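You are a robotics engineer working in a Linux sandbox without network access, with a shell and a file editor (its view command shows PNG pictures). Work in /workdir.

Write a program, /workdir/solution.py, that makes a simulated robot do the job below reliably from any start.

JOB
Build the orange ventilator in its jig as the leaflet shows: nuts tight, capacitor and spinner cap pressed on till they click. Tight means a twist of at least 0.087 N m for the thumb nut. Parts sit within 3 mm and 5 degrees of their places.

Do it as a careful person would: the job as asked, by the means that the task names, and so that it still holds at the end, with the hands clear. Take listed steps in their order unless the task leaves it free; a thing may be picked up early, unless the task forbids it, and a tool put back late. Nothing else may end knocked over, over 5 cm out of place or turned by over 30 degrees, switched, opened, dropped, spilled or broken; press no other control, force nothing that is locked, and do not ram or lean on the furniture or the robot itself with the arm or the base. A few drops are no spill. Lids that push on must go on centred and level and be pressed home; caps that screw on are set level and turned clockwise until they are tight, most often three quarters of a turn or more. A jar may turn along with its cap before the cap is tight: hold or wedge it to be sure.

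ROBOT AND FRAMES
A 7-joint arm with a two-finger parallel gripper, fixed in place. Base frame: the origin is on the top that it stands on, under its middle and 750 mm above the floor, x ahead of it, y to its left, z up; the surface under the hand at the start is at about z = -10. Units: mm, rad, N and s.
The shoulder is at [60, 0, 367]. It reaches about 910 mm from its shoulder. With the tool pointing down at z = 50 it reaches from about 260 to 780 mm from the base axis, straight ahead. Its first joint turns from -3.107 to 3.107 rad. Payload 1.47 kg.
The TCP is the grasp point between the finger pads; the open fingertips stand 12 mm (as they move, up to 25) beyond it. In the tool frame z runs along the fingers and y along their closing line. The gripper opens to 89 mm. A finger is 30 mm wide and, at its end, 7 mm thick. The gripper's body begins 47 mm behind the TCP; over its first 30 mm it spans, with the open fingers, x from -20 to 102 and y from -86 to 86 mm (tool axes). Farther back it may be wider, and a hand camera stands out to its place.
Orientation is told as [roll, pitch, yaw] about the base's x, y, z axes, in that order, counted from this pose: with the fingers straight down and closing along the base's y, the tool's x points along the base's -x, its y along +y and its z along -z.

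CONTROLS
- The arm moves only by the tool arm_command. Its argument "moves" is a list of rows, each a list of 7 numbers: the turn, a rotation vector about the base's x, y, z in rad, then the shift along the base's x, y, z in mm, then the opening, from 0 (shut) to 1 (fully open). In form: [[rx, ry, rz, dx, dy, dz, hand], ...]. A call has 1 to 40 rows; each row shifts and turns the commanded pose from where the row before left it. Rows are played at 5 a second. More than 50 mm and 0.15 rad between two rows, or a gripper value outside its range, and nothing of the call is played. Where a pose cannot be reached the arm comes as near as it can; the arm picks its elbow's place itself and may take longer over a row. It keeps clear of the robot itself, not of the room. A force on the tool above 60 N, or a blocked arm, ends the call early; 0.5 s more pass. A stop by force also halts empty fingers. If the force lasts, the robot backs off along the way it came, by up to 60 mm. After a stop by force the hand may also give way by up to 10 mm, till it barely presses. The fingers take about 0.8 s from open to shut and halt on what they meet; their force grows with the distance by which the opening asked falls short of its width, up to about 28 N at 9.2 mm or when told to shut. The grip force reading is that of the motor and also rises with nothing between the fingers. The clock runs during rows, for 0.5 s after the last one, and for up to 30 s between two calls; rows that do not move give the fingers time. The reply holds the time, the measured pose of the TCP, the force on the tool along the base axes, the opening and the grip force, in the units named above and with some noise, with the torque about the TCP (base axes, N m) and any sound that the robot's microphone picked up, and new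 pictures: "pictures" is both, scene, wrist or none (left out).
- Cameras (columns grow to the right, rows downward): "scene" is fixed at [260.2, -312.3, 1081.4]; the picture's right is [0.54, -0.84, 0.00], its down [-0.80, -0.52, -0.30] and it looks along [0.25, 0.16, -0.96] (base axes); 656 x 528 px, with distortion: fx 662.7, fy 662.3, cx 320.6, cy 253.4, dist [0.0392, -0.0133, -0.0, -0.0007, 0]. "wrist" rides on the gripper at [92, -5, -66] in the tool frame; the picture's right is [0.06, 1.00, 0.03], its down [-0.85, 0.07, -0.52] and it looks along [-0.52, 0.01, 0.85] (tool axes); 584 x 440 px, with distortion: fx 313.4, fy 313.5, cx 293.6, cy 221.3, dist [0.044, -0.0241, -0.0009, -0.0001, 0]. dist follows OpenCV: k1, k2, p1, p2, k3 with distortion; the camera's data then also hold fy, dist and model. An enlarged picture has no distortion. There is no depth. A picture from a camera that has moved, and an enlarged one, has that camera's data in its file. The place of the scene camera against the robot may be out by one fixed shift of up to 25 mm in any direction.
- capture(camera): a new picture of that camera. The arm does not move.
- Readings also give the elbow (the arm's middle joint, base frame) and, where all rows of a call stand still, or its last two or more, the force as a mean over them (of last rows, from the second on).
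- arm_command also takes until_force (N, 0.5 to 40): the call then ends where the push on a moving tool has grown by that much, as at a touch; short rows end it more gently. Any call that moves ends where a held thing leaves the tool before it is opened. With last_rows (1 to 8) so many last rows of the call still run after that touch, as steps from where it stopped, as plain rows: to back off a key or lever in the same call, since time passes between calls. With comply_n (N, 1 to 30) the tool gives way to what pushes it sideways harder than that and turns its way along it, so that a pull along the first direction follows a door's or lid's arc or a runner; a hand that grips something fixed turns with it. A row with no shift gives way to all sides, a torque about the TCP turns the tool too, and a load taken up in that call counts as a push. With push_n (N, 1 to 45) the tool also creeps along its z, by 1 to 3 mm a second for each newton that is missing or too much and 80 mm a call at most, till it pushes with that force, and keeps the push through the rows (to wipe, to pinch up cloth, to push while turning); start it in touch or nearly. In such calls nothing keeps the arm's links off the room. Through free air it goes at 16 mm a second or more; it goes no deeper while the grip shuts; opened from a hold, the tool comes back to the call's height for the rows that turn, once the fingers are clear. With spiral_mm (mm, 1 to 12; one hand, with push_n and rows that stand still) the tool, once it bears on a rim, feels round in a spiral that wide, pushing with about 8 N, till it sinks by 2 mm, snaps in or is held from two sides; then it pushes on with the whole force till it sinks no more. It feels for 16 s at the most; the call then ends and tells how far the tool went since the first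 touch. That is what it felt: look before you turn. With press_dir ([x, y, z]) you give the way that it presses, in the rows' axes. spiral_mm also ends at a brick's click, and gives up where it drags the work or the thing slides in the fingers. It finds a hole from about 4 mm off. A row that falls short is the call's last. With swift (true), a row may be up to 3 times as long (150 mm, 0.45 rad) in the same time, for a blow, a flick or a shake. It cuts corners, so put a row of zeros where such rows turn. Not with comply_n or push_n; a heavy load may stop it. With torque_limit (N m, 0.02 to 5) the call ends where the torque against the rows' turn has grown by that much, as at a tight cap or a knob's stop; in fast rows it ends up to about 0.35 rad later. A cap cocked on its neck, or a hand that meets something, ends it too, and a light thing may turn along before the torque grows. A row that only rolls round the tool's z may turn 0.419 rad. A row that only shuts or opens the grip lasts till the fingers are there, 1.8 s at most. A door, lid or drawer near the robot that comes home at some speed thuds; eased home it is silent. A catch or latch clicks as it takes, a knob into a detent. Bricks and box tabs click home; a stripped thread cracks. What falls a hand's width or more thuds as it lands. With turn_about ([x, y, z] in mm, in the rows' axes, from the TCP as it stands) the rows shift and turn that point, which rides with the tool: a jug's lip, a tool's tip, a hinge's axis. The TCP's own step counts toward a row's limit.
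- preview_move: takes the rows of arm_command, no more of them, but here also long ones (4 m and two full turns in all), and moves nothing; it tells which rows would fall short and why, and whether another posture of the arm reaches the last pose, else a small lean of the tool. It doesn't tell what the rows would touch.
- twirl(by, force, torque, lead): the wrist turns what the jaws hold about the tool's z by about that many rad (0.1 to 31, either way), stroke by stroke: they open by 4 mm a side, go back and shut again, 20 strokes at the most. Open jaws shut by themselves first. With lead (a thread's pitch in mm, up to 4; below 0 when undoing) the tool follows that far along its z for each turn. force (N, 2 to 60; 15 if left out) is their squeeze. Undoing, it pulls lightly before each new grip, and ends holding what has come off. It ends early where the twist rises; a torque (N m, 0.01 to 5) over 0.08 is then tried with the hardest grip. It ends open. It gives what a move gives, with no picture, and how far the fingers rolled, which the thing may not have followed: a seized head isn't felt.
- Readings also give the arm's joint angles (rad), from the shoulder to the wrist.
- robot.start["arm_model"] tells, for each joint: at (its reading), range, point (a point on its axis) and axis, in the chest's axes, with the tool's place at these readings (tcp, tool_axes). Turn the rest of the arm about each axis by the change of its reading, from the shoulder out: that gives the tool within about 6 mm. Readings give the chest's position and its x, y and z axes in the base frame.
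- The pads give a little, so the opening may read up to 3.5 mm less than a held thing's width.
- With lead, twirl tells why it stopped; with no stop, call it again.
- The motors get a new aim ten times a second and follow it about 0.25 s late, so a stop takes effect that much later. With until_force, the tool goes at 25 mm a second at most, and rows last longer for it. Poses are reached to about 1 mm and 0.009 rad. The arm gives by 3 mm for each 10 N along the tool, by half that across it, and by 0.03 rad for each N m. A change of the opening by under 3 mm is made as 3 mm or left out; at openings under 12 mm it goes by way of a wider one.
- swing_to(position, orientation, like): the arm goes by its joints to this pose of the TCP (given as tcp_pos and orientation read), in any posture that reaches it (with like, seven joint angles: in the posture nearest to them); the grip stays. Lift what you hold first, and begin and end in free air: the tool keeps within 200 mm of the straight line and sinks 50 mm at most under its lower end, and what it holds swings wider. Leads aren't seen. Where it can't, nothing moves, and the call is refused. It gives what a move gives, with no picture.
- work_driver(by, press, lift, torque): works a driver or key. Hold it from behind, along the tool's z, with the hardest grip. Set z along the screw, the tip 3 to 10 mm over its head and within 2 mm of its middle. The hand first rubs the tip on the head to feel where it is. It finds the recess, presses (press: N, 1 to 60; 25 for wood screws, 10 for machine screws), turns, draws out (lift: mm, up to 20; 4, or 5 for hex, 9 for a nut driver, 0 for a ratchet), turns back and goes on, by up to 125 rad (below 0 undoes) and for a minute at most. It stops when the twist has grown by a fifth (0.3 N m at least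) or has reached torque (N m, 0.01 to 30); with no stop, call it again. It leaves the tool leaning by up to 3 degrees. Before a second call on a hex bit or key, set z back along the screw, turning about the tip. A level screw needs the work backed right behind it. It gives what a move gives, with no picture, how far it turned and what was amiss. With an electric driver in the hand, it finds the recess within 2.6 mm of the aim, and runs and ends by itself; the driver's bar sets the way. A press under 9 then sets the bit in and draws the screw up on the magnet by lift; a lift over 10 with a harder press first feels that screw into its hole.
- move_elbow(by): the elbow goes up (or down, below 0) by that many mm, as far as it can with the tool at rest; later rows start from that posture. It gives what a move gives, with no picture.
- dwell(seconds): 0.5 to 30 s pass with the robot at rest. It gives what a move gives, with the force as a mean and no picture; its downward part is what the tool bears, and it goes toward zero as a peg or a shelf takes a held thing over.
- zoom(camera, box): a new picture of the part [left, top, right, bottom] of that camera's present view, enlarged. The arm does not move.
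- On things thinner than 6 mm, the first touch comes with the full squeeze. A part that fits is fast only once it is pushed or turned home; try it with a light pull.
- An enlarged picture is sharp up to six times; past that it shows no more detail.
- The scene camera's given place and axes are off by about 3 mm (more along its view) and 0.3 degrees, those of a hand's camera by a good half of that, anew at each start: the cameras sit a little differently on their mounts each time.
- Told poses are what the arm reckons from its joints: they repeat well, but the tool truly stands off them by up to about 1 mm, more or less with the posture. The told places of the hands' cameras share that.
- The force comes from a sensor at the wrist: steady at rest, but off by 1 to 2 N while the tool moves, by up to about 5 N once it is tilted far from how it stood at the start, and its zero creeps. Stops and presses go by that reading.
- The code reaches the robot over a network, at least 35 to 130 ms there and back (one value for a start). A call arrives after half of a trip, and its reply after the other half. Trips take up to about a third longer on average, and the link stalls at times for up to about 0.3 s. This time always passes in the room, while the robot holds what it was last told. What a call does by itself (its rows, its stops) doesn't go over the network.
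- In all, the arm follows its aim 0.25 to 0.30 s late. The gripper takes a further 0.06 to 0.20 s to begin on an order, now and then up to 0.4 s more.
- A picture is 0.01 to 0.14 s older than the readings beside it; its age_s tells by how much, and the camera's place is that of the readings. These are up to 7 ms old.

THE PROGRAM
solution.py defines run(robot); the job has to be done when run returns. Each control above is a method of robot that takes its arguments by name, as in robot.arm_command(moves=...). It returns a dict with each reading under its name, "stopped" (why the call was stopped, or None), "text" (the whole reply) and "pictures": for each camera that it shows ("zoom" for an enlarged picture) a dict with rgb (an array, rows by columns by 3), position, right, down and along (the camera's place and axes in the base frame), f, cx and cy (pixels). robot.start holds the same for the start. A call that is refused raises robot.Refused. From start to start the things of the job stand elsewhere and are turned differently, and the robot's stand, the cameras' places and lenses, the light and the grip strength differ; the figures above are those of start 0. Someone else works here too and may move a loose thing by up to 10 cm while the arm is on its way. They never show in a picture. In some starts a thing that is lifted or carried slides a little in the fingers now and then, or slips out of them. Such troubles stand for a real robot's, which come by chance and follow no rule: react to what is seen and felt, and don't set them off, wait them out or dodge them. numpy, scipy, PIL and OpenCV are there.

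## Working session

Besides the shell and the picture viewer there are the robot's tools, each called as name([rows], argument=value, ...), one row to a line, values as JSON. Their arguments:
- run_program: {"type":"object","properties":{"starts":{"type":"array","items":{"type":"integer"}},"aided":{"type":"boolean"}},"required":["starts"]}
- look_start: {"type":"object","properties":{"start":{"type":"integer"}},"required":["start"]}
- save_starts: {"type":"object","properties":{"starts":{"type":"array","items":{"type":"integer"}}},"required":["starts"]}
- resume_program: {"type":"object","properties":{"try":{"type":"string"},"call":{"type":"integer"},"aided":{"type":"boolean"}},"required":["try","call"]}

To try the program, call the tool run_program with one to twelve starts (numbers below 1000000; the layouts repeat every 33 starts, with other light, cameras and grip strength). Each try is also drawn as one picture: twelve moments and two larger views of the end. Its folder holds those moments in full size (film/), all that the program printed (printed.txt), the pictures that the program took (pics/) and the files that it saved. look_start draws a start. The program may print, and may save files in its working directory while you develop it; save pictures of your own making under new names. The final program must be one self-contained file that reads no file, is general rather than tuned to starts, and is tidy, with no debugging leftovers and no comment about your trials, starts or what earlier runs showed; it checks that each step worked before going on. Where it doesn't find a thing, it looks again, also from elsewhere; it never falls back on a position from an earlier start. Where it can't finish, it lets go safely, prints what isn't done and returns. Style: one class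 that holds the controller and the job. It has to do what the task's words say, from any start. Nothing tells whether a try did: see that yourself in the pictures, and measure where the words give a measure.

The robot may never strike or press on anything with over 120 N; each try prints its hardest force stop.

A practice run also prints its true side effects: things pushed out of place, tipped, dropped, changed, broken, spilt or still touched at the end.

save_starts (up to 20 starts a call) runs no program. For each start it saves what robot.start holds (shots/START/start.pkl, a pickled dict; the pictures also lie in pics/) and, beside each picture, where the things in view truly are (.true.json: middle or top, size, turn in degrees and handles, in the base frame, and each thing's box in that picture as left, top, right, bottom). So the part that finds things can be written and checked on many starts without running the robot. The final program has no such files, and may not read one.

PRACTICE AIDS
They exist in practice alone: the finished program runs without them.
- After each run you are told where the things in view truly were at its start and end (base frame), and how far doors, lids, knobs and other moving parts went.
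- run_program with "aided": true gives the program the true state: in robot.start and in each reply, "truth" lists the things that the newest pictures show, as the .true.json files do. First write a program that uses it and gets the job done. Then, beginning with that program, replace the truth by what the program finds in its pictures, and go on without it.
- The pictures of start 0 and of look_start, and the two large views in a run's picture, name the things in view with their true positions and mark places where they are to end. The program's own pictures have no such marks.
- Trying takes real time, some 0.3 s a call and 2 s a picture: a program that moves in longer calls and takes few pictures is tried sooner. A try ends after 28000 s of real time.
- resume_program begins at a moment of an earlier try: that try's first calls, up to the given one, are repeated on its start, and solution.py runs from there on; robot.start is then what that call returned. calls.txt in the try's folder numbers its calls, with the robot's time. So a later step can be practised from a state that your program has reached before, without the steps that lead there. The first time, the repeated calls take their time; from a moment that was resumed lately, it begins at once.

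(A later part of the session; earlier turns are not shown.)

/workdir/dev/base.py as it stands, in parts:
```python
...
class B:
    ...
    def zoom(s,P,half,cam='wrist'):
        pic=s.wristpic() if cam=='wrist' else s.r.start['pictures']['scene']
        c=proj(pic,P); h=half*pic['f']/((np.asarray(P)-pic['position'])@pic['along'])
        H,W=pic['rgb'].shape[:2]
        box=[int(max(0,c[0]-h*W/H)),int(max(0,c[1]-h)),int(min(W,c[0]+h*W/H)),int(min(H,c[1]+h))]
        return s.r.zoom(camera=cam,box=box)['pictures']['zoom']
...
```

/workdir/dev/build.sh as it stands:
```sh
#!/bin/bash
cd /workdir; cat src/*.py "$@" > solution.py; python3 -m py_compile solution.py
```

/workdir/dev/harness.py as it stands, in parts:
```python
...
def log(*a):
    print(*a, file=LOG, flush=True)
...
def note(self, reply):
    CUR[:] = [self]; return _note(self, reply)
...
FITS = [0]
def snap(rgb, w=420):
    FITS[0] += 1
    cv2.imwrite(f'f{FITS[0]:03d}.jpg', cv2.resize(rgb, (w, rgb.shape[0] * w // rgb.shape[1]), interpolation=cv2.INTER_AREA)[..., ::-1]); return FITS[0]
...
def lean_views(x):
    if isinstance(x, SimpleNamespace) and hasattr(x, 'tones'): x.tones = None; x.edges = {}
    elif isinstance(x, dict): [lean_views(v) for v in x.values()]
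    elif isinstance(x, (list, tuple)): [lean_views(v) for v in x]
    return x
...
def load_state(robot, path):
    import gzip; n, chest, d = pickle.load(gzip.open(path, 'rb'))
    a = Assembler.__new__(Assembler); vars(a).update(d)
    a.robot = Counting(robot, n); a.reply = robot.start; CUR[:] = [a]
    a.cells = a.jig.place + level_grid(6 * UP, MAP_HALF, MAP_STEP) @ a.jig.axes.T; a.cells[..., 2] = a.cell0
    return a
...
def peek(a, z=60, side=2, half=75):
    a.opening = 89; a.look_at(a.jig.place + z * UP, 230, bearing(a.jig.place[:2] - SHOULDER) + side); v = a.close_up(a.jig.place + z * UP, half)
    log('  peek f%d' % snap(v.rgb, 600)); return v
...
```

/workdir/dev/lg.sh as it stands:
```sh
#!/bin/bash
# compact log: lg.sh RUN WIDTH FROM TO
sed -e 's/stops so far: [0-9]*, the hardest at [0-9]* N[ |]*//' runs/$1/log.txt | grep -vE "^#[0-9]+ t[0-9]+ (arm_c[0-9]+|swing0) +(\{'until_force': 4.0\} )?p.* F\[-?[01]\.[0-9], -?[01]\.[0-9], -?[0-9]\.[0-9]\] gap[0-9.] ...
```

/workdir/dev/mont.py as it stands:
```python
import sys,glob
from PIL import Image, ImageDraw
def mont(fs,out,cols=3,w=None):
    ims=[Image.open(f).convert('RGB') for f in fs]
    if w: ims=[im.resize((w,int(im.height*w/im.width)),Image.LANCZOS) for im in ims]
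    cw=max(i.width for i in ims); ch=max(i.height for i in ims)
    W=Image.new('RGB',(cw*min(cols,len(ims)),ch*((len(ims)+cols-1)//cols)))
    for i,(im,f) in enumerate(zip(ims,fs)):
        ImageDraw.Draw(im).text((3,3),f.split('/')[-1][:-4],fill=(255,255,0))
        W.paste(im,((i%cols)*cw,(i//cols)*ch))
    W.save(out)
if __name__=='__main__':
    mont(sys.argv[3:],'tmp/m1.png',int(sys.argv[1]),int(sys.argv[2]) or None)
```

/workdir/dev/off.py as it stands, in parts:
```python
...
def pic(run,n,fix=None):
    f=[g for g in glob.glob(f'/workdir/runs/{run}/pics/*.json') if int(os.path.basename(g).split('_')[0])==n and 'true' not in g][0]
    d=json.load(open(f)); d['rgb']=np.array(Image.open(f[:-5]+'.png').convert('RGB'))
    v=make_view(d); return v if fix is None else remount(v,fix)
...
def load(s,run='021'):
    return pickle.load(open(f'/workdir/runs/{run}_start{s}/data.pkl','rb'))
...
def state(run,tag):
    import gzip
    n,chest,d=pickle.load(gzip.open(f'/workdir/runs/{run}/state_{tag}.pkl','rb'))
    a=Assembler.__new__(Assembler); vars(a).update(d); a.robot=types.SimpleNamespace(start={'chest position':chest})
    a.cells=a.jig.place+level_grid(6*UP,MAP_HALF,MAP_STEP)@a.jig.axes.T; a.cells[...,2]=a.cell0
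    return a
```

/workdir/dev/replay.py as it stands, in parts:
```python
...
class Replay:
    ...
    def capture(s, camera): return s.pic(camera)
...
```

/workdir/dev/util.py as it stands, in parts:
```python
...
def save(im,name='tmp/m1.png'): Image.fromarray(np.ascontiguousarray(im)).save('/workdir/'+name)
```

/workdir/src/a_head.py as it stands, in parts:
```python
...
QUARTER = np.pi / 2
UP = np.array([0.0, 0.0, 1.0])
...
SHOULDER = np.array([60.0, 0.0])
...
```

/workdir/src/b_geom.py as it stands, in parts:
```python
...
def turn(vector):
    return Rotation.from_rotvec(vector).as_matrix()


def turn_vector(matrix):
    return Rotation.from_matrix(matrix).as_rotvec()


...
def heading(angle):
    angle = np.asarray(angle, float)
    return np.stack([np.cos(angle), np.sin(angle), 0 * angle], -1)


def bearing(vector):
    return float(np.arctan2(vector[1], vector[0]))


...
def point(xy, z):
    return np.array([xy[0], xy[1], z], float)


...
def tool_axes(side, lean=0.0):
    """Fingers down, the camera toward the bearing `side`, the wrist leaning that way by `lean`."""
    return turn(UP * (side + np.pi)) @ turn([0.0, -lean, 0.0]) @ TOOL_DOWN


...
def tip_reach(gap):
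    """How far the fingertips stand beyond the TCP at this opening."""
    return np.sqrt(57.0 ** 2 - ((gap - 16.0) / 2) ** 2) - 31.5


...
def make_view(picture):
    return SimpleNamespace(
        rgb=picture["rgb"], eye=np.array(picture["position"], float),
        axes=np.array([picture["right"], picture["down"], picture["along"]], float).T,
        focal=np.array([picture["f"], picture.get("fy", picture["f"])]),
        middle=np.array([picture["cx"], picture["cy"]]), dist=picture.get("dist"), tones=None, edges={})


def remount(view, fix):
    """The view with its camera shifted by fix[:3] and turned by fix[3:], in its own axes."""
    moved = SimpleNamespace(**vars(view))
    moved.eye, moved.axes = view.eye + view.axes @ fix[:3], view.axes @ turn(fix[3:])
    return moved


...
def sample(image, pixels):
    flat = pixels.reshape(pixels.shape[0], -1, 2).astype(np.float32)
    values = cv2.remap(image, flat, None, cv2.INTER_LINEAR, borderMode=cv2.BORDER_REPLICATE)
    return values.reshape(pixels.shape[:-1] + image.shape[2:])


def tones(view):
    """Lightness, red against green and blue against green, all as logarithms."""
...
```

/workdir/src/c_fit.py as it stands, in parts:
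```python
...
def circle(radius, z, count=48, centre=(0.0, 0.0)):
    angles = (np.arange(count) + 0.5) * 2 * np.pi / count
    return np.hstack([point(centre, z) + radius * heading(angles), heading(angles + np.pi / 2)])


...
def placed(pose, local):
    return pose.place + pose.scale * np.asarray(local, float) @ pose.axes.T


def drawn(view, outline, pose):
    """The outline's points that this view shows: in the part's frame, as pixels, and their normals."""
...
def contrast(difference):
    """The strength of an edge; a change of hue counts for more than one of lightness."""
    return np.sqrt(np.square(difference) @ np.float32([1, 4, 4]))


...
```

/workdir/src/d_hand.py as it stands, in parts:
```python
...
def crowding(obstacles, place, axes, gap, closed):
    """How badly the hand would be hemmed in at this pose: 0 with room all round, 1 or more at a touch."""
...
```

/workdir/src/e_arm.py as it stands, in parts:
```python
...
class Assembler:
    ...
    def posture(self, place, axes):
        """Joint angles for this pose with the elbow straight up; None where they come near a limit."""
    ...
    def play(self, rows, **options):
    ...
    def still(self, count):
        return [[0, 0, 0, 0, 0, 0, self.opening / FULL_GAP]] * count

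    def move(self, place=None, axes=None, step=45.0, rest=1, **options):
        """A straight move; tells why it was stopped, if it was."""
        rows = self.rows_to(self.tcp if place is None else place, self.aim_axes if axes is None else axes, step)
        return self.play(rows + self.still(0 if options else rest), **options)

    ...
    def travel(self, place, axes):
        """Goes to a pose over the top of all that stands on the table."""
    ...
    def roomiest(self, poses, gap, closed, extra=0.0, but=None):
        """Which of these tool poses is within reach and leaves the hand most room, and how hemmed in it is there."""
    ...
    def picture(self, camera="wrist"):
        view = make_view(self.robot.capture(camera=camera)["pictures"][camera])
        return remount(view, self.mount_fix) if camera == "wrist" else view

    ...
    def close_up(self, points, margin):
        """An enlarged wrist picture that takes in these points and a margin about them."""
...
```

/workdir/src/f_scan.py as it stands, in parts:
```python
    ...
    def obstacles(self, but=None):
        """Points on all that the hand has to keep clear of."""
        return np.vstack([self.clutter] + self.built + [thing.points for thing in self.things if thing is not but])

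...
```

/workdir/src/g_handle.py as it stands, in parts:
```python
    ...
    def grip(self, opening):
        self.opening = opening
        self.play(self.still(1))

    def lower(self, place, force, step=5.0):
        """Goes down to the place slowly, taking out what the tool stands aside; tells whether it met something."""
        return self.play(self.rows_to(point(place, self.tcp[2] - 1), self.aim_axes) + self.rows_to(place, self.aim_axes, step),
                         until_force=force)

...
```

```bash
cd /workdir && dev/lg.sh 027_start0 90 "sight_seat" | head -28; ls runs/027_start8/film
```

```text
f17 sight_seat m0.57 [0.14 0.24 0. ] 
#121 t172 c6 {uf5.0} p[475.9,-141.3,59.4] e[0.2,-0.1,4.3] F[0.4,0.0,1.5] gap34.6 st 6: F
put capacitor foot 32.6 (home 33.4) aside [ 0.21 -0.16]
#124 t176 c3 p[476.0,-141.6,58.9] e[1.0,-0.5,1.9] F[-1.5,-1.1,11.8] gap34.6 
#125 t177 c3 p[474.7,-142.8,57.3] e[-0.3,-1.7,0.4] F[-2.4,-2.3,12.3] gap34.6 
#126 t178 c3 p[473.9,-143.5,56.3] e[-0.5,-1.8,1.0] F[-3.4,-4.1,13.6] gap34.6 
#127 t179 c3 p[473.9,-143.5,56.0] e[-0.1,-1.4,1.7] F[-5.8,-5.4,18.3] gap34.6 
#128 t180 c3 p[473.9,-143.2,55.9] e[-0.1,-1.1,1.9] F[-7.5,-7.4,23.0] gap34.6 
#129 t182 c3 p[473.9,-143.4,55.1] e[-0.1,-1.5,1.2] F[-9.7,-9.3,25.7] gap34.6 
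#130 t183 c3 p[473.4,-143.5,54.0] e[-0.6,-1.5,0.9] F[-4.9,-8.1,15.7] gap34.6 
#131 t184 c3 p[478.5,-136.1,53.1] e[4.8,6.0,1.1] F[-3.5,-1.5,26.5] gap34.6 
#136 t191 c6 {uf2.0} p[478.0,-140.0,71.9] e[0.6,-0.8,5.0] F[0.0,0.1,1.3] gap0.0 st 6: F
#141 t197 c3 p[477.7,-140.6,67.8] e[1.3,-1.0,1.9] F[-1.3,-1.1,11.9] gap0.0 
#142 t198 c3 p[477.8,-140.5,67.7] e[0.9,-0.5,1.9] F[-1.9,-1.8,15.7] gap0.0 
#143 t199 c3 p[477.6,-140.5,67.6] e[0.6,-0.6,1.9] F[-2.0,-1.5,19.2] gap0.0 
#144 t200 c3 p[478.0,-140.6,67.4] e[1.1,-0.7,1.8] F[-2.9,-1.3,23.4] gap0.0 
#145 t201 c3 p[477.7,-140.3,66.4] e[0.6,-0.3,1.0] F[-2.4,-2.1,25.4] gap0.0 
#146 t203 c3 p[477.9,-140.6,66.3] e[1.0,-0.8,1.9] F[-3.2,-2.1,29.2] gap0.0 
#147 t204 c3 p[478.1,-140.7,66.3] e[1.1,-0.7,2.0] F[-2.9,-2.3,32.5] gap0.0 
#148 t205 c3 p[477.7,-140.5,66.3] e[0.6,-0.5,2.0] F[-2.7,-3.5,34.3] gap0.0 
#149 t206 c3 p[477.7,-140.7,66.2] e[0.8,-0.8,1.9] F[-4.8,-3.6,40.4] gap0.0 
#153 t211 c7 {uf2.0} p[478.0,-139.7,72.0] e[0.6,-0.5,5.1] F[0.0,-0.1,1.2] gap0.0 st 7: F
#158 t217 c3 p[477.9,-139.7,67.9] e[1.1,-0.4,1.9] F[-1.3,-0.4,12.2] gap0.0 
#159 t218 c3 p[477.8,-140.1,67.8] e[0.8,-0.7,1.9] F[-1.6,-0.5,15.7] gap0.0 
#160 t220 c3 p[477.9,-140.2,67.7] e[0.9,-0.6,1.9] F[-2.4,-0.6,19.9] gap0.0 
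#161 t221 c3 p[477.3,-140.1,67.5] e[0.3,-0.5,1.8] F[-2.3,-1.2,23.0] gap0.0 
#162 t222 c3 p[477.3,-141.0,66.1] e[0.6,-1.4,0.6] F[-2.9,-2.1,25.1] gap0.0 
!! TROUBLE the capacitor does not click
00_0s.png
01_19s.png
02_30s.png
03_49s.png
04_61s.png
05_80s.png
06_95s.png
07_112s.png
08_129s.png
09_152s.png
10_169s.png
11_197s.png
```

```bash
cd /workdir && python3 - <<'E'
from PIL import Image
a=Image.open('runs/027_start8/film/09_152s.png'); b=Image.open('runs/027_start8/film/10_169s.png'); print(a.size)
W=Image.new('RGB',(a.width*2,a.height)); W.paste(a,(0,0)); W.paste(b,(a.width,0)); W.save('tmp/m1.png')
E
```

```text
(640, 400)
```

View /workdir/tmp/m1.png

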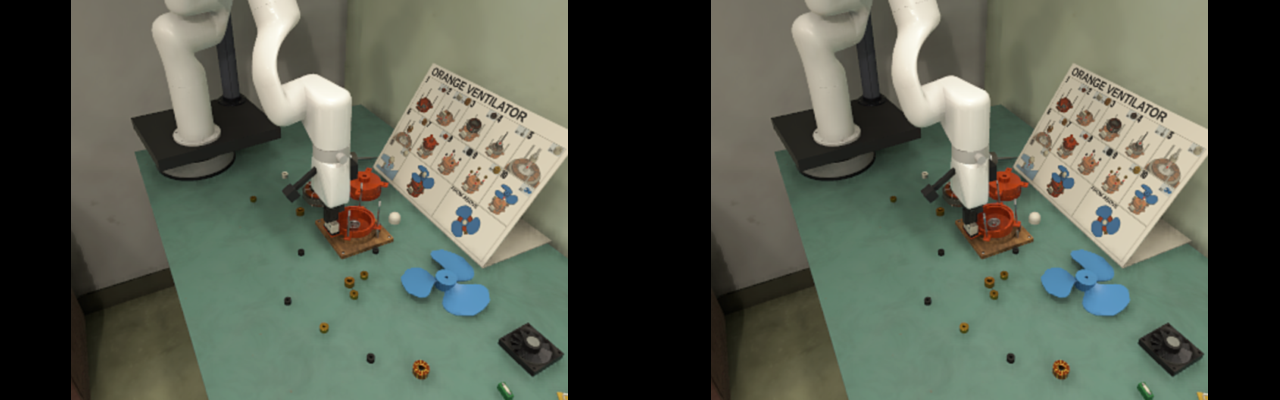

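```bash
cd /workdir && python3 - <<'E'
from PIL import Image
ims=[Image.open(f'runs/027_start8/film/{n}.png').crop((290,165,410,265)).resize((540,450),Image.BICUBIC) for n in ('09_152s','10_169s')]
W=Image.new('RGB',(1080,450)); [W.paste(a,(540*i,0)) for i,a in enumerate(ims)]; W.save('tmp/m1.png')
E
ls tmp/*.png | head -40 | tr '\n' ' '; ls runs/00[2-5]_start3/ runs/00[2-5]_start3/pics | head -60 | tr '\n' ' '
```

```text
tmp/a1.png tmp/m1.png tmp/m2.png tmp/p_bush0.png tmp/p_bush1.png tmp/p_bush2.png tmp/p_nut0.png tmp/p_nut1.png tmp/p_nut2.png tmp/p_spacer0.png runs/002_start3/: calls.txt film.png pics printed.txt solution.py  runs/002_start3/pics: 011_zoom.png  runs/003_start3/: calls.txt film.png printed.txt solution.py  runs/004_start3/: calls.txt film.png printed.txt solution.py  runs/005_start3/: calls.txt film.png printed.txt solution.py 
```

View /workdir/tmp/m1.png

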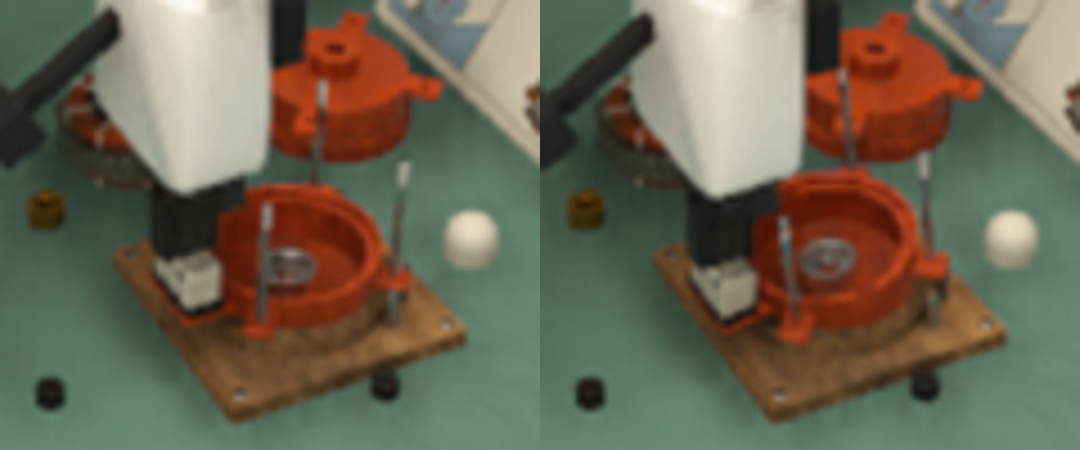

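```bash
cd /workdir && grep -n "^#11[0-3]" runs/027_start8/log.txt | cut -c1-120; cat > dev/t2.py <<'E'
@guarded
def run(robot):
    a = load_state(robot, '/workdir/runs/027_start8/state_0.pkl'); a.note(robot.start); a.opening = 89
    a.move(a.tcp + 120 * UP)
    b = bearing(a.jig.axes[:, 0]); t = placed(a.jig, (45, 0, 28))
    for side, lean in ((b + 1.3, 0.72), (b + 0.1, 0.72), (b - 1.3, 0.6)):
        axes = tool_axes(side, lean); p = t - axes @ (a.lens_axes[:, 2] * 270 + a.lens_place)
        log('try', p, a.posture(p, axes), crowding(a.obstacles(), p, axes, 89, 89))
        if a.posture(p, axes) is None or crowding(a.obstacles(), p, axes, 89, 89) > .9: continue
        a.travel(p, axes); v = a.close_up(t, 55); snap(v.rgb, 584)
        pickle.dump(lean_views(v), open(f'v{FITS[0]}.pkl', 'wb'))
    t = placed(a.jig, (-230, -120, 190)); axes = tool_axes(b, 0.45); p = t - axes @ (a.lens_axes[:, 2] * 330 + a.lens_place)
    a.travel(p, axes); snap(a.picture().rgb, 584); snap(a.close_up(t, 70).rgb, 584)
E
dev/build.sh dev/harness.py dev/t2.py
```

```text
112:#110 t145 arm_c5  p[511.8, 140.1, 60.2] e[-0.4,0.9,2.1] r[4,7,10] F[-1.2, 0.2, 5.7] gap35.5 gf28.5 q3=-0.0 
113:#111 t148 arm_c1  p[511.8, 140.5, 61.5] e[0.0,0.4,1.3] r[0,0,0] F[-0.3, 0.0, -0.3] gap43.2 gf0.0 q3=-0.0 
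114:#112 t149 arm_c3  p[511.0, 139.2, 85.1] e[-0.8,-1.3,-3.8] r[-7,5,2] F[-0.3, 0.1, -0.7] gap43.2 gf0.0 q3=-0.0 
115:#113 t150 arm_c1  p[510.9, 139.3, 85.4] e[-0.1,0.1,0.3] r[-7,5,2] F[-0.2, 0.2, -0.2] gap0.0 gf22.7 q3=-0.0 
```

resume_program(try="027_start8", call=112, aided=true)

```text
start 8: the program ran to its end; ended at 160 s after 10 calls; force stops 0; side effects: none; picture: runs/028_start8/film.png
truly, at the start (base frame, mm): bronze bush middle [389.0, 134.0, 0.0], turned -103.0 degrees; bronze bush middle [648.0, 105.0, 0.0], turned -39.0 degrees; wound stator middle [358.0, 209.0, 11.0], turned -16.0 degrees; motor rotor middle [272.0, 409.0, 8.0], turned -8.0 degrees; nylon spacer middle [220.0, 180.0, -1.0], turned 128.0 degrees; front shell middle [389.0, 330.0, 17.0], turned -5.0 degrees; black grommet middle [811.0, 37.0, -2.0], turned 148.0 degrees; black grommet middle [516.0, 65.0, -2.0], turned 165.0 degrees; black grommet middle [599.0, 211.0, -2.0], turned -156.0 degrees; black grommet middle [623.0, -28.0, -2.0], turned -173.0 degrees; fan impeller middle [752.0, 269.0, 3.0], turned -14.0 degrees; thumb nut middle [717.0, -1.0, -1.0], turned -20.0 degrees; thumb nut middle [681.0, 93.0, -1.0], turned 163.0 degrees; thumb nut middle [649.0, 142.0, -1.0], turned 1.0 degrees; thumb nut middle [279.0, 56.0, -1.0], turned 28.0 degrees; run capacitor middle [457.0, 81.0, 2.0], turned -1.0 degrees
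truly, at the end (base frame, mm): bronze bush middle [389.0, 134.0, 0.0], turned -103.0 degrees; bronze bush middle [648.0, 105.0, 0.0], turned -39.0 degrees; wound stator middle [358.0, 209.0, 11.0], turned -16.0 degrees; motor rotor middle [272.0, 409.0, 8.0], turned -8.0 degrees; nylon spacer middle [220.0, 180.0, -1.0], turned 128.0 degrees; front shell middle [389.0, 330.0, 17.0], turned -5.0 degrees; black grommet middle [811.0, 37.0, -2.0], turned 148.0 degrees; black grommet middle [516.0, 65.0, -2.0], turned 165.0 degrees; black grommet middle [599.0, 211.0, -2.0], turned -156.0 degrees; black grommet middle [623.0, -28.0, -2.0], turned -173.0 degrees; fan impeller middle [752.0, 269.0, 3.0], turned -14.0 degrees; thumb nut middle [717.0, -1.0, -1.0], turned -20.0 degrees; thumb nut middle [681.0, 93.0, -1.0], turned 163.0 degrees; thumb nut middle [649.0, 142.0, -1.0], turned 1.0 degrees; thumb nut middle [279.0, 56.0, -1.0], turned 28.0 degrees; run capacitor middle [512.0, 147.0, 40.0], turned 175.0 degrees
```

```bash
cd /workdir && grep try runs/028_start8/log.txt; python3 dev/mont.py 2 584 runs/028_start8/f0*.jpg
```

```text
try [653.15 121.47 109.67] None 0.0
try [527.07  15.81 109.67] [-0.24  0.53  0.    2.08  0.9   0.96  0.64] 0.0
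try [383.86 124.15 126.4 ] None 0.0
```

View /workdir/tmp/m1.png

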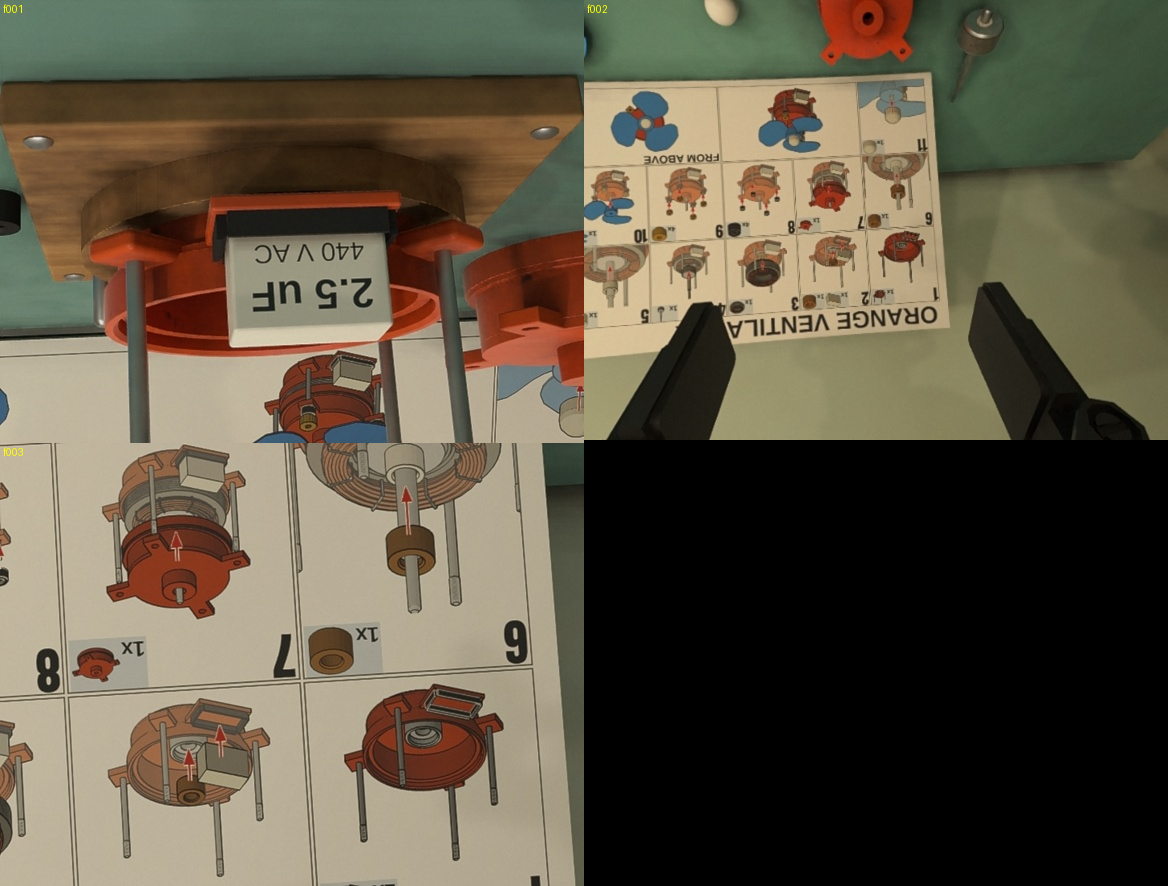

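```bash
cd /workdir && cat > dev/t2.py <<'E'
def cap_truth(a):
    r = a.robot.capture(camera='scene'); L = r['truth']; L = L['things'] if isinstance(L, dict) else L
    log('  truth', [(x['centre'], x['tilt'], x['yaw']) for x in L if 'capac' in x['name']])
@guarded
def run(robot):
    a = load_state(robot, '/workdir/runs/027_start8/state_0.pkl'); a.note(robot.start); a.opening = 89
    b = bearing(a.jig.axes[:, 0]); s = a.scale
    a.move(a.tcp + 60 * UP); a.opening = 76
    p = placed(a.jig, (0, 0, 52)) + tip_reach(76) * UP
    a.travel(p + 10 * UP, tool_axes(b)); a.lower(p - 8 * UP, 2.0, step=2.0)
    rim_top = (a.tcp[2] - tip_reach(a.gap) - a.table) / s; log('rim', rim_top)
    a.move(a.tcp + 70 * UP); a.opening = 89
    tip = placed(a.jig, (58, 0, 57.8))
    poses = []
    for sg in (-1, 1):
        axes = turn(-a.jig.axes[:, 1] * (57.8 - rim_top - 2) / 96) @ tool_axes(b + sg * QUARTER)
        out = axes[:, 1] * np.sign(axes[:, 1] @ a.jig.axes[:, 0])
        poses.append((tip - 48 * out - tip_reach(89) * axes[:, 2], axes))
    p, axes = poses[a.roomiest(poses, 89, 89)[0]]
    a.travel(p + 12 * UP, axes); a.lower(p - 6 * UP, 2.0, step=2.0); log('touch', a.tcp - p); snap(a.picture().rgb, 584)
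    start, aim, rest = a.tcp, a.tcp, a.force[2]; T0 = np.array(a.reply['ft_torque']); aim_axes = a.axes
    way = -UP - 0.55 * heading(bearing(start[:2] - SHOULDER))
    for _ in range(22):
        if a.clicked or a.force[2] - rest > 52: break
        tw = turn_vector(axes @ a.axes.T)
        st = a.play([[*tw, *2 * way, 1]] + a.still(2)); aim = a.tcp if st else aim + 2 * way; aim_axes = a.axes if st else turn(tw) @ aim_axes
        M = (a.reply['ft_torque'] - T0) @ a.jig.axes[:, 1]; F = a.force[2] - rest
        log(f'   near {(F - M / .048) / 2:.1f} far {(F + M / .048) / 2:.1f} d {(a.tcp - start) @ a.jig.axes} tilt {turn_vector(a.axes @ axes.T) @ a.jig.axes * 1e3}')
    snap(a.picture().rgb, 584)
    a.aim, a.aim_axes = aim, aim_axes; a.move(axes=axes, step=8.0); a.move(a.tcp + 80 * UP, step=10); cap_truth(a); peek(a, 40, -2, 70)
E
dev/build.sh dev/harness.py dev/t2.py
```

```text
(no output)
```

resume_program(try="027_start8", call=112, aided=true)

```text
start 8: the program ran to its end; ended at 195 s after 35 calls; force stops 0; side effects: none; picture: runs/029_start8/film.png
truly, at the start (base frame, mm): bronze bush middle [389.0, 134.0, 0.0], turned -103.0 degrees; bronze bush middle [648.0, 105.0, 0.0], turned -39.0 degrees; wound stator middle [358.0, 209.0, 11.0], turned -16.0 degrees; motor rotor middle [272.0, 409.0, 8.0], turned -8.0 degrees; nylon spacer middle [220.0, 180.0, -1.0], turned 128.0 degrees; front shell middle [389.0, 330.0, 17.0], turned -5.0 degrees; black grommet middle [811.0, 37.0, -2.0], turned 148.0 degrees; black grommet middle [516.0, 65.0, -2.0], turned 165.0 degrees; black grommet middle [599.0, 211.0, -2.0], turned -156.0 degrees; black grommet middle [623.0, -28.0, -2.0], turned -173.0 degrees; fan impeller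 middle [752.0, 269.0, 3.0], turned -14.0 degrees; thumb nut middle [717.0, -1.0, -1.0], turned -20.0 degrees; thumb nut middle [681.0, 93.0, -1.0], turned 163.0 degrees; thumb nut middle [649.0, 142.0, -1.0], turned 1.0 degrees; thumb nut middle [279.0, 56.0, -1.0], turned 28.0 degrees; run capacitor middle [457.0, 81.0, 2.0], turned -1.0 degrees
truly, at the end (base frame, mm): bronze bush middle [389.0, 134.0, 0.0], turned -103.0 degrees; bronze bush middle [648.0, 105.0, 0.0], turned -39.0 degrees; wound stator middle [358.0, 209.0, 11.0], turned -16.0 degrees; motor rotor middle [272.0, 409.0, 8.0], turned -8.0 degrees; nylon spacer middle [220.0, 180.0, -1.0], turned 128.0 degrees; front shell middle [389.0, 330.0, 17.0], turned -5.0 degrees; black grommet middle [811.0, 37.0, -2.0], turned 148.0 degrees; black grommet middle [516.0, 65.0, -2.0], turned 165.0 degrees; black grommet middle [599.0, 211.0, -2.0], turned -156.0 degrees; black grommet middle [623.0, -28.0, -2.0], turned -173.0 degrees; fan impeller middle [752.0, 269.0, 3.0], turned -14.0 degrees; thumb nut middle [717.0, -1.0, -1.0], turned -20.0 degrees; thumb nut middle [681.0, 93.0, -1.0], turned 163.0 degrees; thumb nut middle [649.0, 142.0, -1.0], turned 1.0 degrees; thumb nut middle [279.0, 56.0, -1.0], turned 28.0 degrees; run capacitor middle [509.0, 150.0, 35.0], turned 172.0 degrees
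```

```bash
cd /workdir && dev/lg.sh 029_start8 100 | tail -42; python3 dev/mont.py 3 450 runs/029_start8/f0*.jpg
```

```text
#62 t156 c10 {uf2.0} p[517.4,208.3,55.6] e[-0.2,0.8,-0.0] F[-0.4,0.0,0.0] gap75.6 
rim 44.21607066397951
#67 t166 c10 {uf2.0} p[516.9,196.3,59.6] e[0.5,0.1,6.5] F[-0.4,-0.4,0.2] gap88.8 st 9: F
touch [0.48 0.14 0.49]
near 2.7 far -0.0 d [ 0.53 -1.25 -0.2 ] tilt [ 2. -1.34 -2.19]
near 5.5 far -0.5 d [ 1.24 -1.38 -1. ] tilt [-1.98 -6.34 6.82]
near 8.1 far -0.4 d [ 1.73 -1.23 -1.1 ] tilt [ 2. -5.33 -0.2 ]
#72 t171 c3 p[515.3,193.6,58.1] e[-0.2,-1.1,-0.4] F[0.5,-2.9,12.4] gap89.2 
near 12.7 far -0.5 d [ 2.85 -1.32 -1.5 ] tilt [ 8. -1.35 -5.2 ]
#73 t172 c3 p[515.4,192.6,57.8] e[0.1,-1.0,-0.3] F[-0.1,-3.4,13.7] gap89.5 
near 13.7 far -0.2 d [ 3.83 -1.13 -1.8 ] tilt [-2. -1.33 -2.19]
#74 t173 c3 p[515.4,191.4,57.1] e[0.0,-1.2,-0.7] F[-0.2,-5.1,16.6] gap90.0 
near 16.2 far 0.2 d [ 5.02 -1.01 -2.5 ] tilt [-0.01 -5.33 -4.19]
#75 t174 c3 p[514.9,190.1,56.4] e[-0.5,-1.3,-0.7] F[0.2,-6.6,19.3] gap90.0 
near 18.9 far 0.2 d [ 6.37 -1.37 -3.2 ] tilt [ 4. -3.33 -0.2 ]
#76 t176 c3 p[514.7,189.9,56.0] e[-0.2,-0.2,-0.4] F[-0.2,-6.9,22.6] gap90.0 
near 22.2 far 0.2 d [ 6.59 -1.55 -3.6 ] tilt [ 7. -6.33 -0.21]
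#77 t177 c3 p[514.0,188.5,54.2] e[-0.7,-1.4,-1.8] F[0.1,-8.0,22.8] gap90.5 
near 21.4 far 1.2 d [ 8.05 -2.11 -5.4 ] tilt [ 4. 5.67 -0.18]
#78 t178 c3 p[513.0,190.4,50.9] e[-1.0,1.9,-3.3] F[1.3,-4.7,19.3] gap90.0 
near 18.4 far 0.7 d [ 6.26 -3.3 -8.7 ] tilt [-7. 0.65 3.81]
#79 t179 c3 p[512.8,190.4,50.9] e[-0.2,0.0,0.0] F[1.6,-4.9,22.0] gap90.0 
near 20.4 far 1.4 d [ 6.28 -3.49 -8.7 ] tilt [5. 2.67 1.82]
#80 t181 c3 p[513.1,189.7,50.7] e[0.3,-0.7,-0.2] F[1.7,-5.6,25.4] gap90.0 
near 23.9 far 1.3 d [ 6.94 -3.13 -8.9 ] tilt [-0. -3.33 -1.19]
#81 t182 c3 p[512.8,188.6,49.9] e[-0.3,-1.1,-0.8] F[0.9,-6.5,28.9] gap89.5 
near 26.7 far 2.0 d [ 8.07 -3.32 -9.7 ] tilt [-0.01 -6.33 -2.19]
#82 t183 c3 p[512.5,188.3,50.1] e[-0.3,-0.3,0.2] F[1.4,-7.0,30.9] gap89.5 
near 28.7 far 2.0 d [ 8.4 -3.58 -9.5 ] tilt [ 7. 0.67 -0.19]
#83 t184 c3 p[512.6,187.6,49.4] e[0.1,-0.7,-0.7] F[1.9,-7.7,33.8] gap89.5 
near 31.6 far 2.0 d [ 9.08 -3.42 -10.2 ] tilt [ 0.01 -8.33 1.81]
#84 t186 c3 p[512.9,186.9,48.8] e[0.3,-0.7,-0.6] F[1.3,-8.7,36.3] gap89.2 heard: snap
near 33.1 far 3.0 d [ 9.75 -3.05 -10.8 ] tilt [ 4. -1.34 -4.19]
truth [([509.0,150.0,35.0],12,172.0)]
peek f3
```

View /workdir/tmp/m1.png

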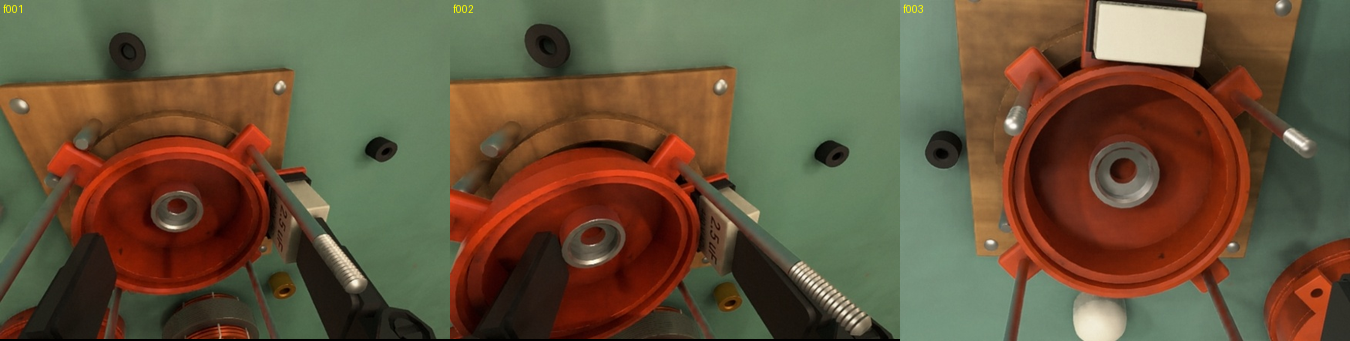

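```bash
cd /workdir && cat > tmp/p1.py <<'E'
exec(open('/workdir/dev/off.py').read())
R=np.arange(30,60,.25); Z=np.arange(8,56,.5); S=np.zeros((len(Z),len(R)))
for run in ('027_start8','027_start0'):
    a=state(run,'0')
    ns=sorted(int(os.path.basename(g).split('_')[0]) for g in glob.glob(f'runs/{run}/pics/*zoom.json') if 'true' not in g)
    views=[pic(run,n,a.mount_fix) for n in ns[:5]]
    if '8' in run[-1]: views+=[pickle.load(open('runs/028_start8/v1.pkl','rb'))]*2
    for i,z in enumerate(Z):
        for j,r in enumerate(R):
            for v in views:
                l,px,nr=drawn(v,lambda e:circle(r,z,90),a.jig)
                if len(l)==0: continue
                val=sample(tones(v),px[:,None]+np.array([-1.2,1.2])[None,:,None]*nr[:,None])
                S[i,j]+=np.minimum(contrast(val[:,0]-val[:,1]),.3).mean()
pk=(S==ndimage.maximum_filter(S,5))
print([(float(R[j]),float(Z[i]),round(float(S[i,j]),2)) for i,j in sorted(zip(*np.nonzero(pk)),key=lambda t:-S[t])[:14]])
E
python3 tmp/p1.py
```

```text
[(43.0, 41.5, 3.32), (46.5, 42.5, 3.19), (42.5, 38.0, 3.06), (38.75, 37.5, 2.99), (44.25, 42.5, 2.98), (39.0, 15.0, 2.82), (46.25, 32.0, 2.71), (46.75, 35.0, 2.7), (45.0, 28.0, 2.47), (47.0, 24.5, 2.44), (42.0, 48.0, 2.42), (43.75, 46.0, 2.41), (42.75, 47.5, 2.41), (48.5, 32.5, 2.37)]
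```

```bash
cd /workdir && cat > dev/t2.py <<'E'
def cap_truth(a):
    r = a.robot.capture(camera='scene'); L = r['truth']; L = L['things'] if isinstance(L, dict) else L
    log('  truth', [(x['centre'], x['tilt'], x['yaw']) for x in L if 'capac' in x['name']])
@guarded
def run(robot):
    a = load_state(robot, '/workdir/runs/027_start8/state_0.pkl'); a.note(robot.start)
    b = bearing(a.jig.axes[:, 0]); s = a.scale; X, Y, _ = a.jig.axes.T
    gap = 37.56 * s - 8; a.grip(gap); axes = tool_axes(b)
    p = placed(a.jig, (37.56 + 2.4, 0, 57.8)) + 15 * X + (3.5 + gap / 2) * Y + tip_reach(gap) * UP
    a.move(p + 5 * X + 8 * UP, axes); a.move(p + 5 * X + 3 * UP, axes, rest=2)
    a.move(p - 6 * X + 3 * UP, step=1.5, until_force=2.0); log('stud', (a.tcp - p) @ a.jig.axes)
    a.lower(a.tcp - 9 * UP, 2.5, step=2.0); log('touch', (a.tcp - p) @ a.jig.axes); snap(a.picture().rgb, 584)
    start, aim, rest = a.tcp, a.tcp, a.force; T0 = np.array(a.reply['ft_torque']); aim_axes = a.axes
    way = -UP - 0.55 * heading(bearing(start[:2] - SHOULDER)) - 0.15 * X
    for _ in range(22):
        if a.clicked or a.force[2] - rest[2] > 52: break
        tw = turn_vector(axes @ a.axes.T)
        st = a.play([[*tw, *2 * way, gap / 89]] + a.still(2)); aim = a.tcp if st else aim + 2 * way; aim_axes = a.axes if st else turn(tw) @ aim_axes
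        log(f'   F {(a.force - rest) @ a.jig.axes} M {(a.reply["ft_torque"] - T0) @ a.jig.axes} d {((a.tcp - start) @ a.jig.axes).round(1)} tilt {(turn_vector(a.axes @ axes.T) @ a.jig.axes * 1e3).round()} {a.clicked}')
    snap(a.picture().rgb, 584)
    a.aim, a.aim_axes = aim, aim_axes; a.move(axes=axes, step=8.0); a.move(a.tcp + 5 * X + 10 * UP, step=10); a.move(a.tcp + 70 * UP); peek(a, 40, -2, 70); cap_truth(a)
E
dev/build.sh dev/harness.py dev/t2.py
```

```text
(no output)
```

resume_program(try="027_start8", call=112, aided=true)

```text
start 8: the program ran to its end; ended at 193 s after 37 calls; force stops 0; side effects: none; picture: runs/030_start8/film.png
truly, at the start (base frame, mm): bronze bush middle [389.0, 134.0, 0.0], turned -103.0 degrees; bronze bush middle [648.0, 105.0, 0.0], turned -39.0 degrees; wound stator middle [358.0, 209.0, 11.0], turned -16.0 degrees; motor rotor middle [272.0, 409.0, 8.0], turned -8.0 degrees; nylon spacer middle [220.0, 180.0, -1.0], turned 128.0 degrees; front shell middle [389.0, 330.0, 17.0], turned -5.0 degrees; black grommet middle [811.0, 37.0, -2.0], turned 148.0 degrees; black grommet middle [516.0, 65.0, -2.0], turned 165.0 degrees; black grommet middle [599.0, 211.0, -2.0], turned -156.0 degrees; black grommet middle [623.0, -28.0, -2.0], turned -173.0 degrees; fan impeller middle [752.0, 269.0, 3.0], turned -14.0 degrees; thumb nut middle [717.0, -1.0, -1.0], turned -20.0 degrees; thumb nut middle [681.0, 93.0, -1.0], turned 163.0 degrees; thumb nut middle [649.0, 142.0, -1.0], turned 1.0 degrees; thumb nut middle [279.0, 56.0, -1.0], turned 28.0 degrees; run capacitor middle [457.0, 81.0, 2.0], turned -1.0 degrees
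truly, at the end (base frame, mm): bronze bush middle [389.0, 134.0, 0.0], turned -103.0 degrees; bronze bush middle [648.0, 105.0, 0.0], turned -39.0 degrees; wound stator middle [358.0, 209.0, 11.0], turned -16.0 degrees; motor rotor middle [272.0, 409.0, 8.0], turned -8.0 degrees; nylon spacer middle [220.0, 180.0, -1.0], turned 128.0 degrees; front shell middle [389.0, 330.0, 17.0], turned -5.0 degrees; black grommet middle [811.0, 37.0, -2.0], turned 148.0 degrees; black grommet middle [516.0, 65.0, -2.0], turned 165.0 degrees; black grommet middle [599.0, 211.0, -2.0], turned -156.0 degrees; black grommet middle [623.0, -28.0, -2.0], turned -173.0 degrees; fan impeller middle [752.0, 269.0, 3.0], turned -14.0 degrees; thumb nut middle [717.0, -1.0, -1.0], turned -20.0 degrees; thumb nut middle [681.0, 93.0, -1.0], turned 163.0 degrees; thumb nut middle [649.0, 142.0, -1.0], turned 1.0 degrees; thumb nut middle [279.0, 56.0, -1.0], turned 28.0 degrees; run capacitor middle [508.0, 148.0, 40.0], turned 173.0 degrees
```

```bash
cd /workdir && grep -v "^#" runs/030_start8/log.txt | sed 's/  */ /g' | cut -c1-130; python3 dev/mont.py 3 450 runs/030_start8/f0*.jpg
```

```text
stud [-1.16 0.54 3.21]
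touch [-1.12 0.14 0.31]
 F [1. 0.1 3.1] M [-0.07 0.02 -0.02] d [0.1 0.1 0. ] tilt [2. 2. 2.] False
 F [0.87 0.39 6.2 ] M [-0.06 0.02 -0.03] d [ 0.1 0.1 -0.1] tilt [-0. -4. -2.] False
 F [0.72 0.88 8.9 ] M [-0.12 -0. -0.05] d [ 0.2 -0.1 -0.4] tilt [-3. 4. 4.] False
 F [ 1.86 0.49 12.6 ] M [-0.29 -0.03 -0.1 ] d [ 0.2 -0.4 -0.5] tilt [ 4. 3. -1.] False
 F [ 2.54 -1.25 17. ] M [-0.29 0.03 -0.14] d [ 0.3 -0.4 -0.8] tilt [-0. -2. -3.] False
 F [ 2.31 0.03 17.9 ] M [-0.33 0.03 -0.15] d [ 0.3 -0.5 -0.9] tilt [ 2. -2. -3.] False
 F [-0.64 -3.68 4.8 ] M [ 0.04 -0.03 0.01] d [ -0.2 -8.5 -12.4] tilt [-11. -2. 12.] False
 F [-0.69 -3.18 4.2 ] M [ 0.03 -0.02 0.01] d [ -0.3 -9. -14.1] tilt [4. 2. 2.] False
 F [-0.39 -3.15 5.1 ] M [ 0.01 -0.01 0. ] d [ -0.2 -10. -15.9] tilt [4. 2. 2.] False
 F [-0.85 -2.6 7.8 ] M [0.07 0.03 0.02] d [ -0.2 -9.9 -15.9] tilt [ 0. 2. -5.] False
 F [ 0.4 -2.98 11.1 ] M [ 0.16 0.05 -0.01] d [ -0.3 -9.8 -16. ] tilt [ 5. -3. -5.] False
 F [ 0.12 -1.19 13. ] M [ 0.23 0.05 -0.01] d [ -0.4 -9.1 -16.4] tilt [7. 0. 2.] False
 F [ 1.99 -1.81 17. ] M [ 0.21 0.07 -0.01] d [ -0.2 -8.8 -16.7] tilt [ 6. 7. -0.] False
 F [ 1.31 -0.07 18. ] M [ 0.32 0.12 -0.03] d [ -0.4 -8.3 -16.7] tilt [ 2. -0. -3.] False
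 F [ 1.53 -0.25 21.1 ] M [ 0.32 0.14 -0.08] d [ -0.2 -8.2 -16.9] tilt [ 4. 3. -0.] False
 F [ 1.88 1.29 23.9 ] M [ 0.36 0.19 -0.12] d [ -0.2 -6.9 -17.3] tilt [5. 2. 2.] False
 F [ 1.83 1.79 27. ] M [ 0.39 0.19 -0.15] d [ -0.3 -6.7 -17.4] tilt [ 2. -2. 2.] False
 F [ 2.66 2.58 28.4 ] M [ 0.37 0.22 -0.1 ] d [ -0.4 -6.5 -17.6] tilt [ 4. 2. -7.] False
 F [ 2.68 4.39 29.5 ] M [ 0.46 0.28 -0.23] d [ -0.3 -5.5 -18.3] tilt [ 7. -0. -2.] False
 F [ 2.83 4.9 29.4 ] M [ 0.64 0.48 -0.25] d [ -0.1 -5. -20.3] tilt [ 3. 11. 2.] False
 F [ 2.8 5.2 31.9] M [ 0.78 0.65 -0.25] d [ -0.2 -4.7 -20.4] tilt [ 7. 9. -0.] False
 F [ 4.38 4.46 35.6 ] M [ 0.86 0.78 -0.18] d [ -0.2 -4.6 -20.5] tilt [10. 5. -5.] False
 peek f3
 truth [([508.0, 148.0, 40.0], 0, 173.0)]
```

View /workdir/tmp/m1.png

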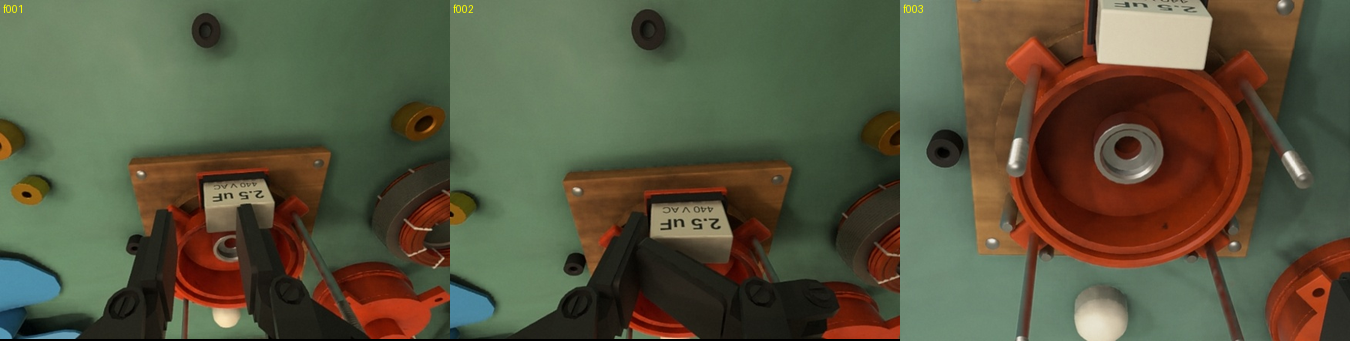

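```bash
cd /workdir && cat > dev/t2.py <<'E'
def tilts(a):
    r = a.robot.capture(camera='wrist'); L = r['truth']; L = L['things'] if isinstance(L, dict) else L
    v = remount(make_view(r['pictures']['wrist']), a.mount_fix); snap(v.rgb, 400)
    return [(x['centre'], x['tilt']) for x in L if 'capac' in x['name']]
def trial(a, ratio, off, lean=0.0):
    b = bearing(a.jig.axes[:, 0]); s = a.scale; X, Y, _ = a.jig.axes.T
    a.grip(0); axes = tool_axes(b, lean)
    p = placed(a.jig, (58 + off, 0, 57.8)) - tip_reach(0) * axes[:, 2]
    a.move(p + 10 * UP, axes, rest=2)
    a.lower(p - 5 * UP, 2.0, step=2.0); log('touch', (a.tcp - p) @ a.jig.axes)
    start, aim, rest = a.tcp, a.tcp, a.force; T0 = np.array(a.reply['ft_torque']); aim_axes = a.axes
    way = -UP - 0.55 * heading(bearing(start[:2] - SHOULDER)) - 1.5 * ratio * X
    for k in range(22):
        F = a.force - rest
        if a.clicked or np.linalg.norm(F) > 52 or start[2] - a.tcp[2] > 5: break
        tw = turn_vector(axes @ a.axes.T); sh = 2 * way + 0.4 * point(F - ratio * F[2] * X, 0)
        st = a.play([[*tw, *sh, 0]] + a.still(2)); aim = a.tcp if st else aim + sh; aim_axes = a.axes if st else turn(tw) @ aim_axes
        F = (a.force - rest) @ a.jig.axes; M = (a.reply["ft_torque"] - T0) @ a.jig.axes
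        log(f'   F {F.round(1)} cop {off + (-M[1] * 1e3 - 25 * F[0]) / F[2]:.1f} d {((a.tcp - start) @ a.jig.axes).round(1)} {a.clicked}', tilts(a) if k % 3 == 2 or a.clicked else '')
    log('aim', (aim - start) @ a.jig.axes)
    a.aim, a.aim_axes = aim, aim_axes; a.move(axes=axes, step=8.0); a.move(a.tcp + 12 * UP, step=10); log(tilts(a))
@guarded
def run(robot):
    a = load_state(robot, '/workdir/runs/027_start8/state_0.pkl'); a.note(robot.start)
    for ratio, off in ((0.36, 2), (0.5, 2)):
        if not a.clicked: trial(a, ratio, off)
E
dev/build.sh dev/harness.py dev/t2.py
```

```text
(no output)
```

resume_program(try="027_start8", call=112, aided=true)

```text
start 8: the program ran to its end; ended at 164 s after 14 calls; force stops 0; side effects: none; picture: runs/031_start8/film.png
truly, at the start (base frame, mm): bronze bush middle [389.0, 134.0, 0.0], turned -103.0 degrees; bronze bush middle [648.0, 105.0, 0.0], turned -39.0 degrees; wound stator middle [358.0, 209.0, 11.0], turned -16.0 degrees; motor rotor middle [272.0, 409.0, 8.0], turned -8.0 degrees; nylon spacer middle [220.0, 180.0, -1.0], turned 128.0 degrees; front shell middle [389.0, 330.0, 17.0], turned -5.0 degrees; black grommet middle [811.0, 37.0, -2.0], turned 148.0 degrees; black grommet middle [516.0, 65.0, -2.0], turned 165.0 degrees; black grommet middle [599.0, 211.0, -2.0], turned -156.0 degrees; black grommet middle [623.0, -28.0, -2.0], turned -173.0 degrees; fan impeller middle [752.0, 269.0, 3.0], turned -14.0 degrees; thumb nut middle [717.0, -1.0, -1.0], turned -20.0 degrees; thumb nut middle [681.0, 93.0, -1.0], turned 163.0 degrees; thumb nut middle [649.0, 142.0, -1.0], turned 1.0 degrees; thumb nut middle [279.0, 56.0, -1.0], turned 28.0 degrees; run capacitor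 middle [457.0, 81.0, 2.0], turned -1.0 degrees
truly, at the end (base frame, mm): bronze bush middle [389.0, 134.0, 0.0], turned -103.0 degrees; bronze bush middle [648.0, 105.0, 0.0], turned -39.0 degrees; wound stator middle [358.0, 209.0, 11.0], turned -16.0 degrees; motor rotor middle [272.0, 409.0, 8.0], turned -8.0 degrees; nylon spacer middle [220.0, 180.0, -1.0], turned 128.0 degrees; front shell middle [389.0, 330.0, 17.0], turned -5.0 degrees; black grommet middle [811.0, 37.0, -2.0], turned 148.0 degrees; black grommet middle [516.0, 65.0, -2.0], turned 165.0 degrees; black grommet middle [599.0, 211.0, -2.0], turned -156.0 degrees; black grommet middle [623.0, -28.0, -2.0], turned -173.0 degrees; fan impeller middle [752.0, 269.0, 3.0], turned -14.0 degrees; thumb nut middle [717.0, -1.0, -1.0], turned -20.0 degrees; thumb nut middle [681.0, 93.0, -1.0], turned 163.0 degrees; thumb nut middle [649.0, 142.0, -1.0], turned 1.0 degrees; thumb nut middle [279.0, 56.0, -1.0], turned 28.0 degrees; run capacitor middle [513.0, 148.0, 39.0], turned 175.0 degrees
```

```bash
cd /workdir && grep -v "^#" runs/031_start8/log.txt | sed 's/  */ /g' | cut -c1-130
```

```text
touch [-0.48 -0.29 -0.03]
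 F [0.6 0.2 2.9] cop 10.3 d [-0.3 0.3 0. ] False 
 F [2. 1.1 6.1] cop -6.7 d [-0.7 0.4 -0.1] False 
 F [ 3.9 -1.3 11. ] cop 3.6 d [-0.8 0.6 -0.2] False [([513.0, 148.0, 40.0], 0)]
 F [ 4.2 0.3 13.6] cop 3.2 d [-0.9 0.5 -0.2] False 
 F [ 6.5 -0.7 18. ] cop 2.5 d [-1.1 0.7 -0.3] False 
 F [ 7.1 0.7 17.5] cop -3.6 d [-1.1 0.3 -1.5] True [([513.0, 148.0, 39.0], 0)]
aim [ -4.42 -6.21 -12. ]
[([513.0, 148.0, 39.0], 0)]
```

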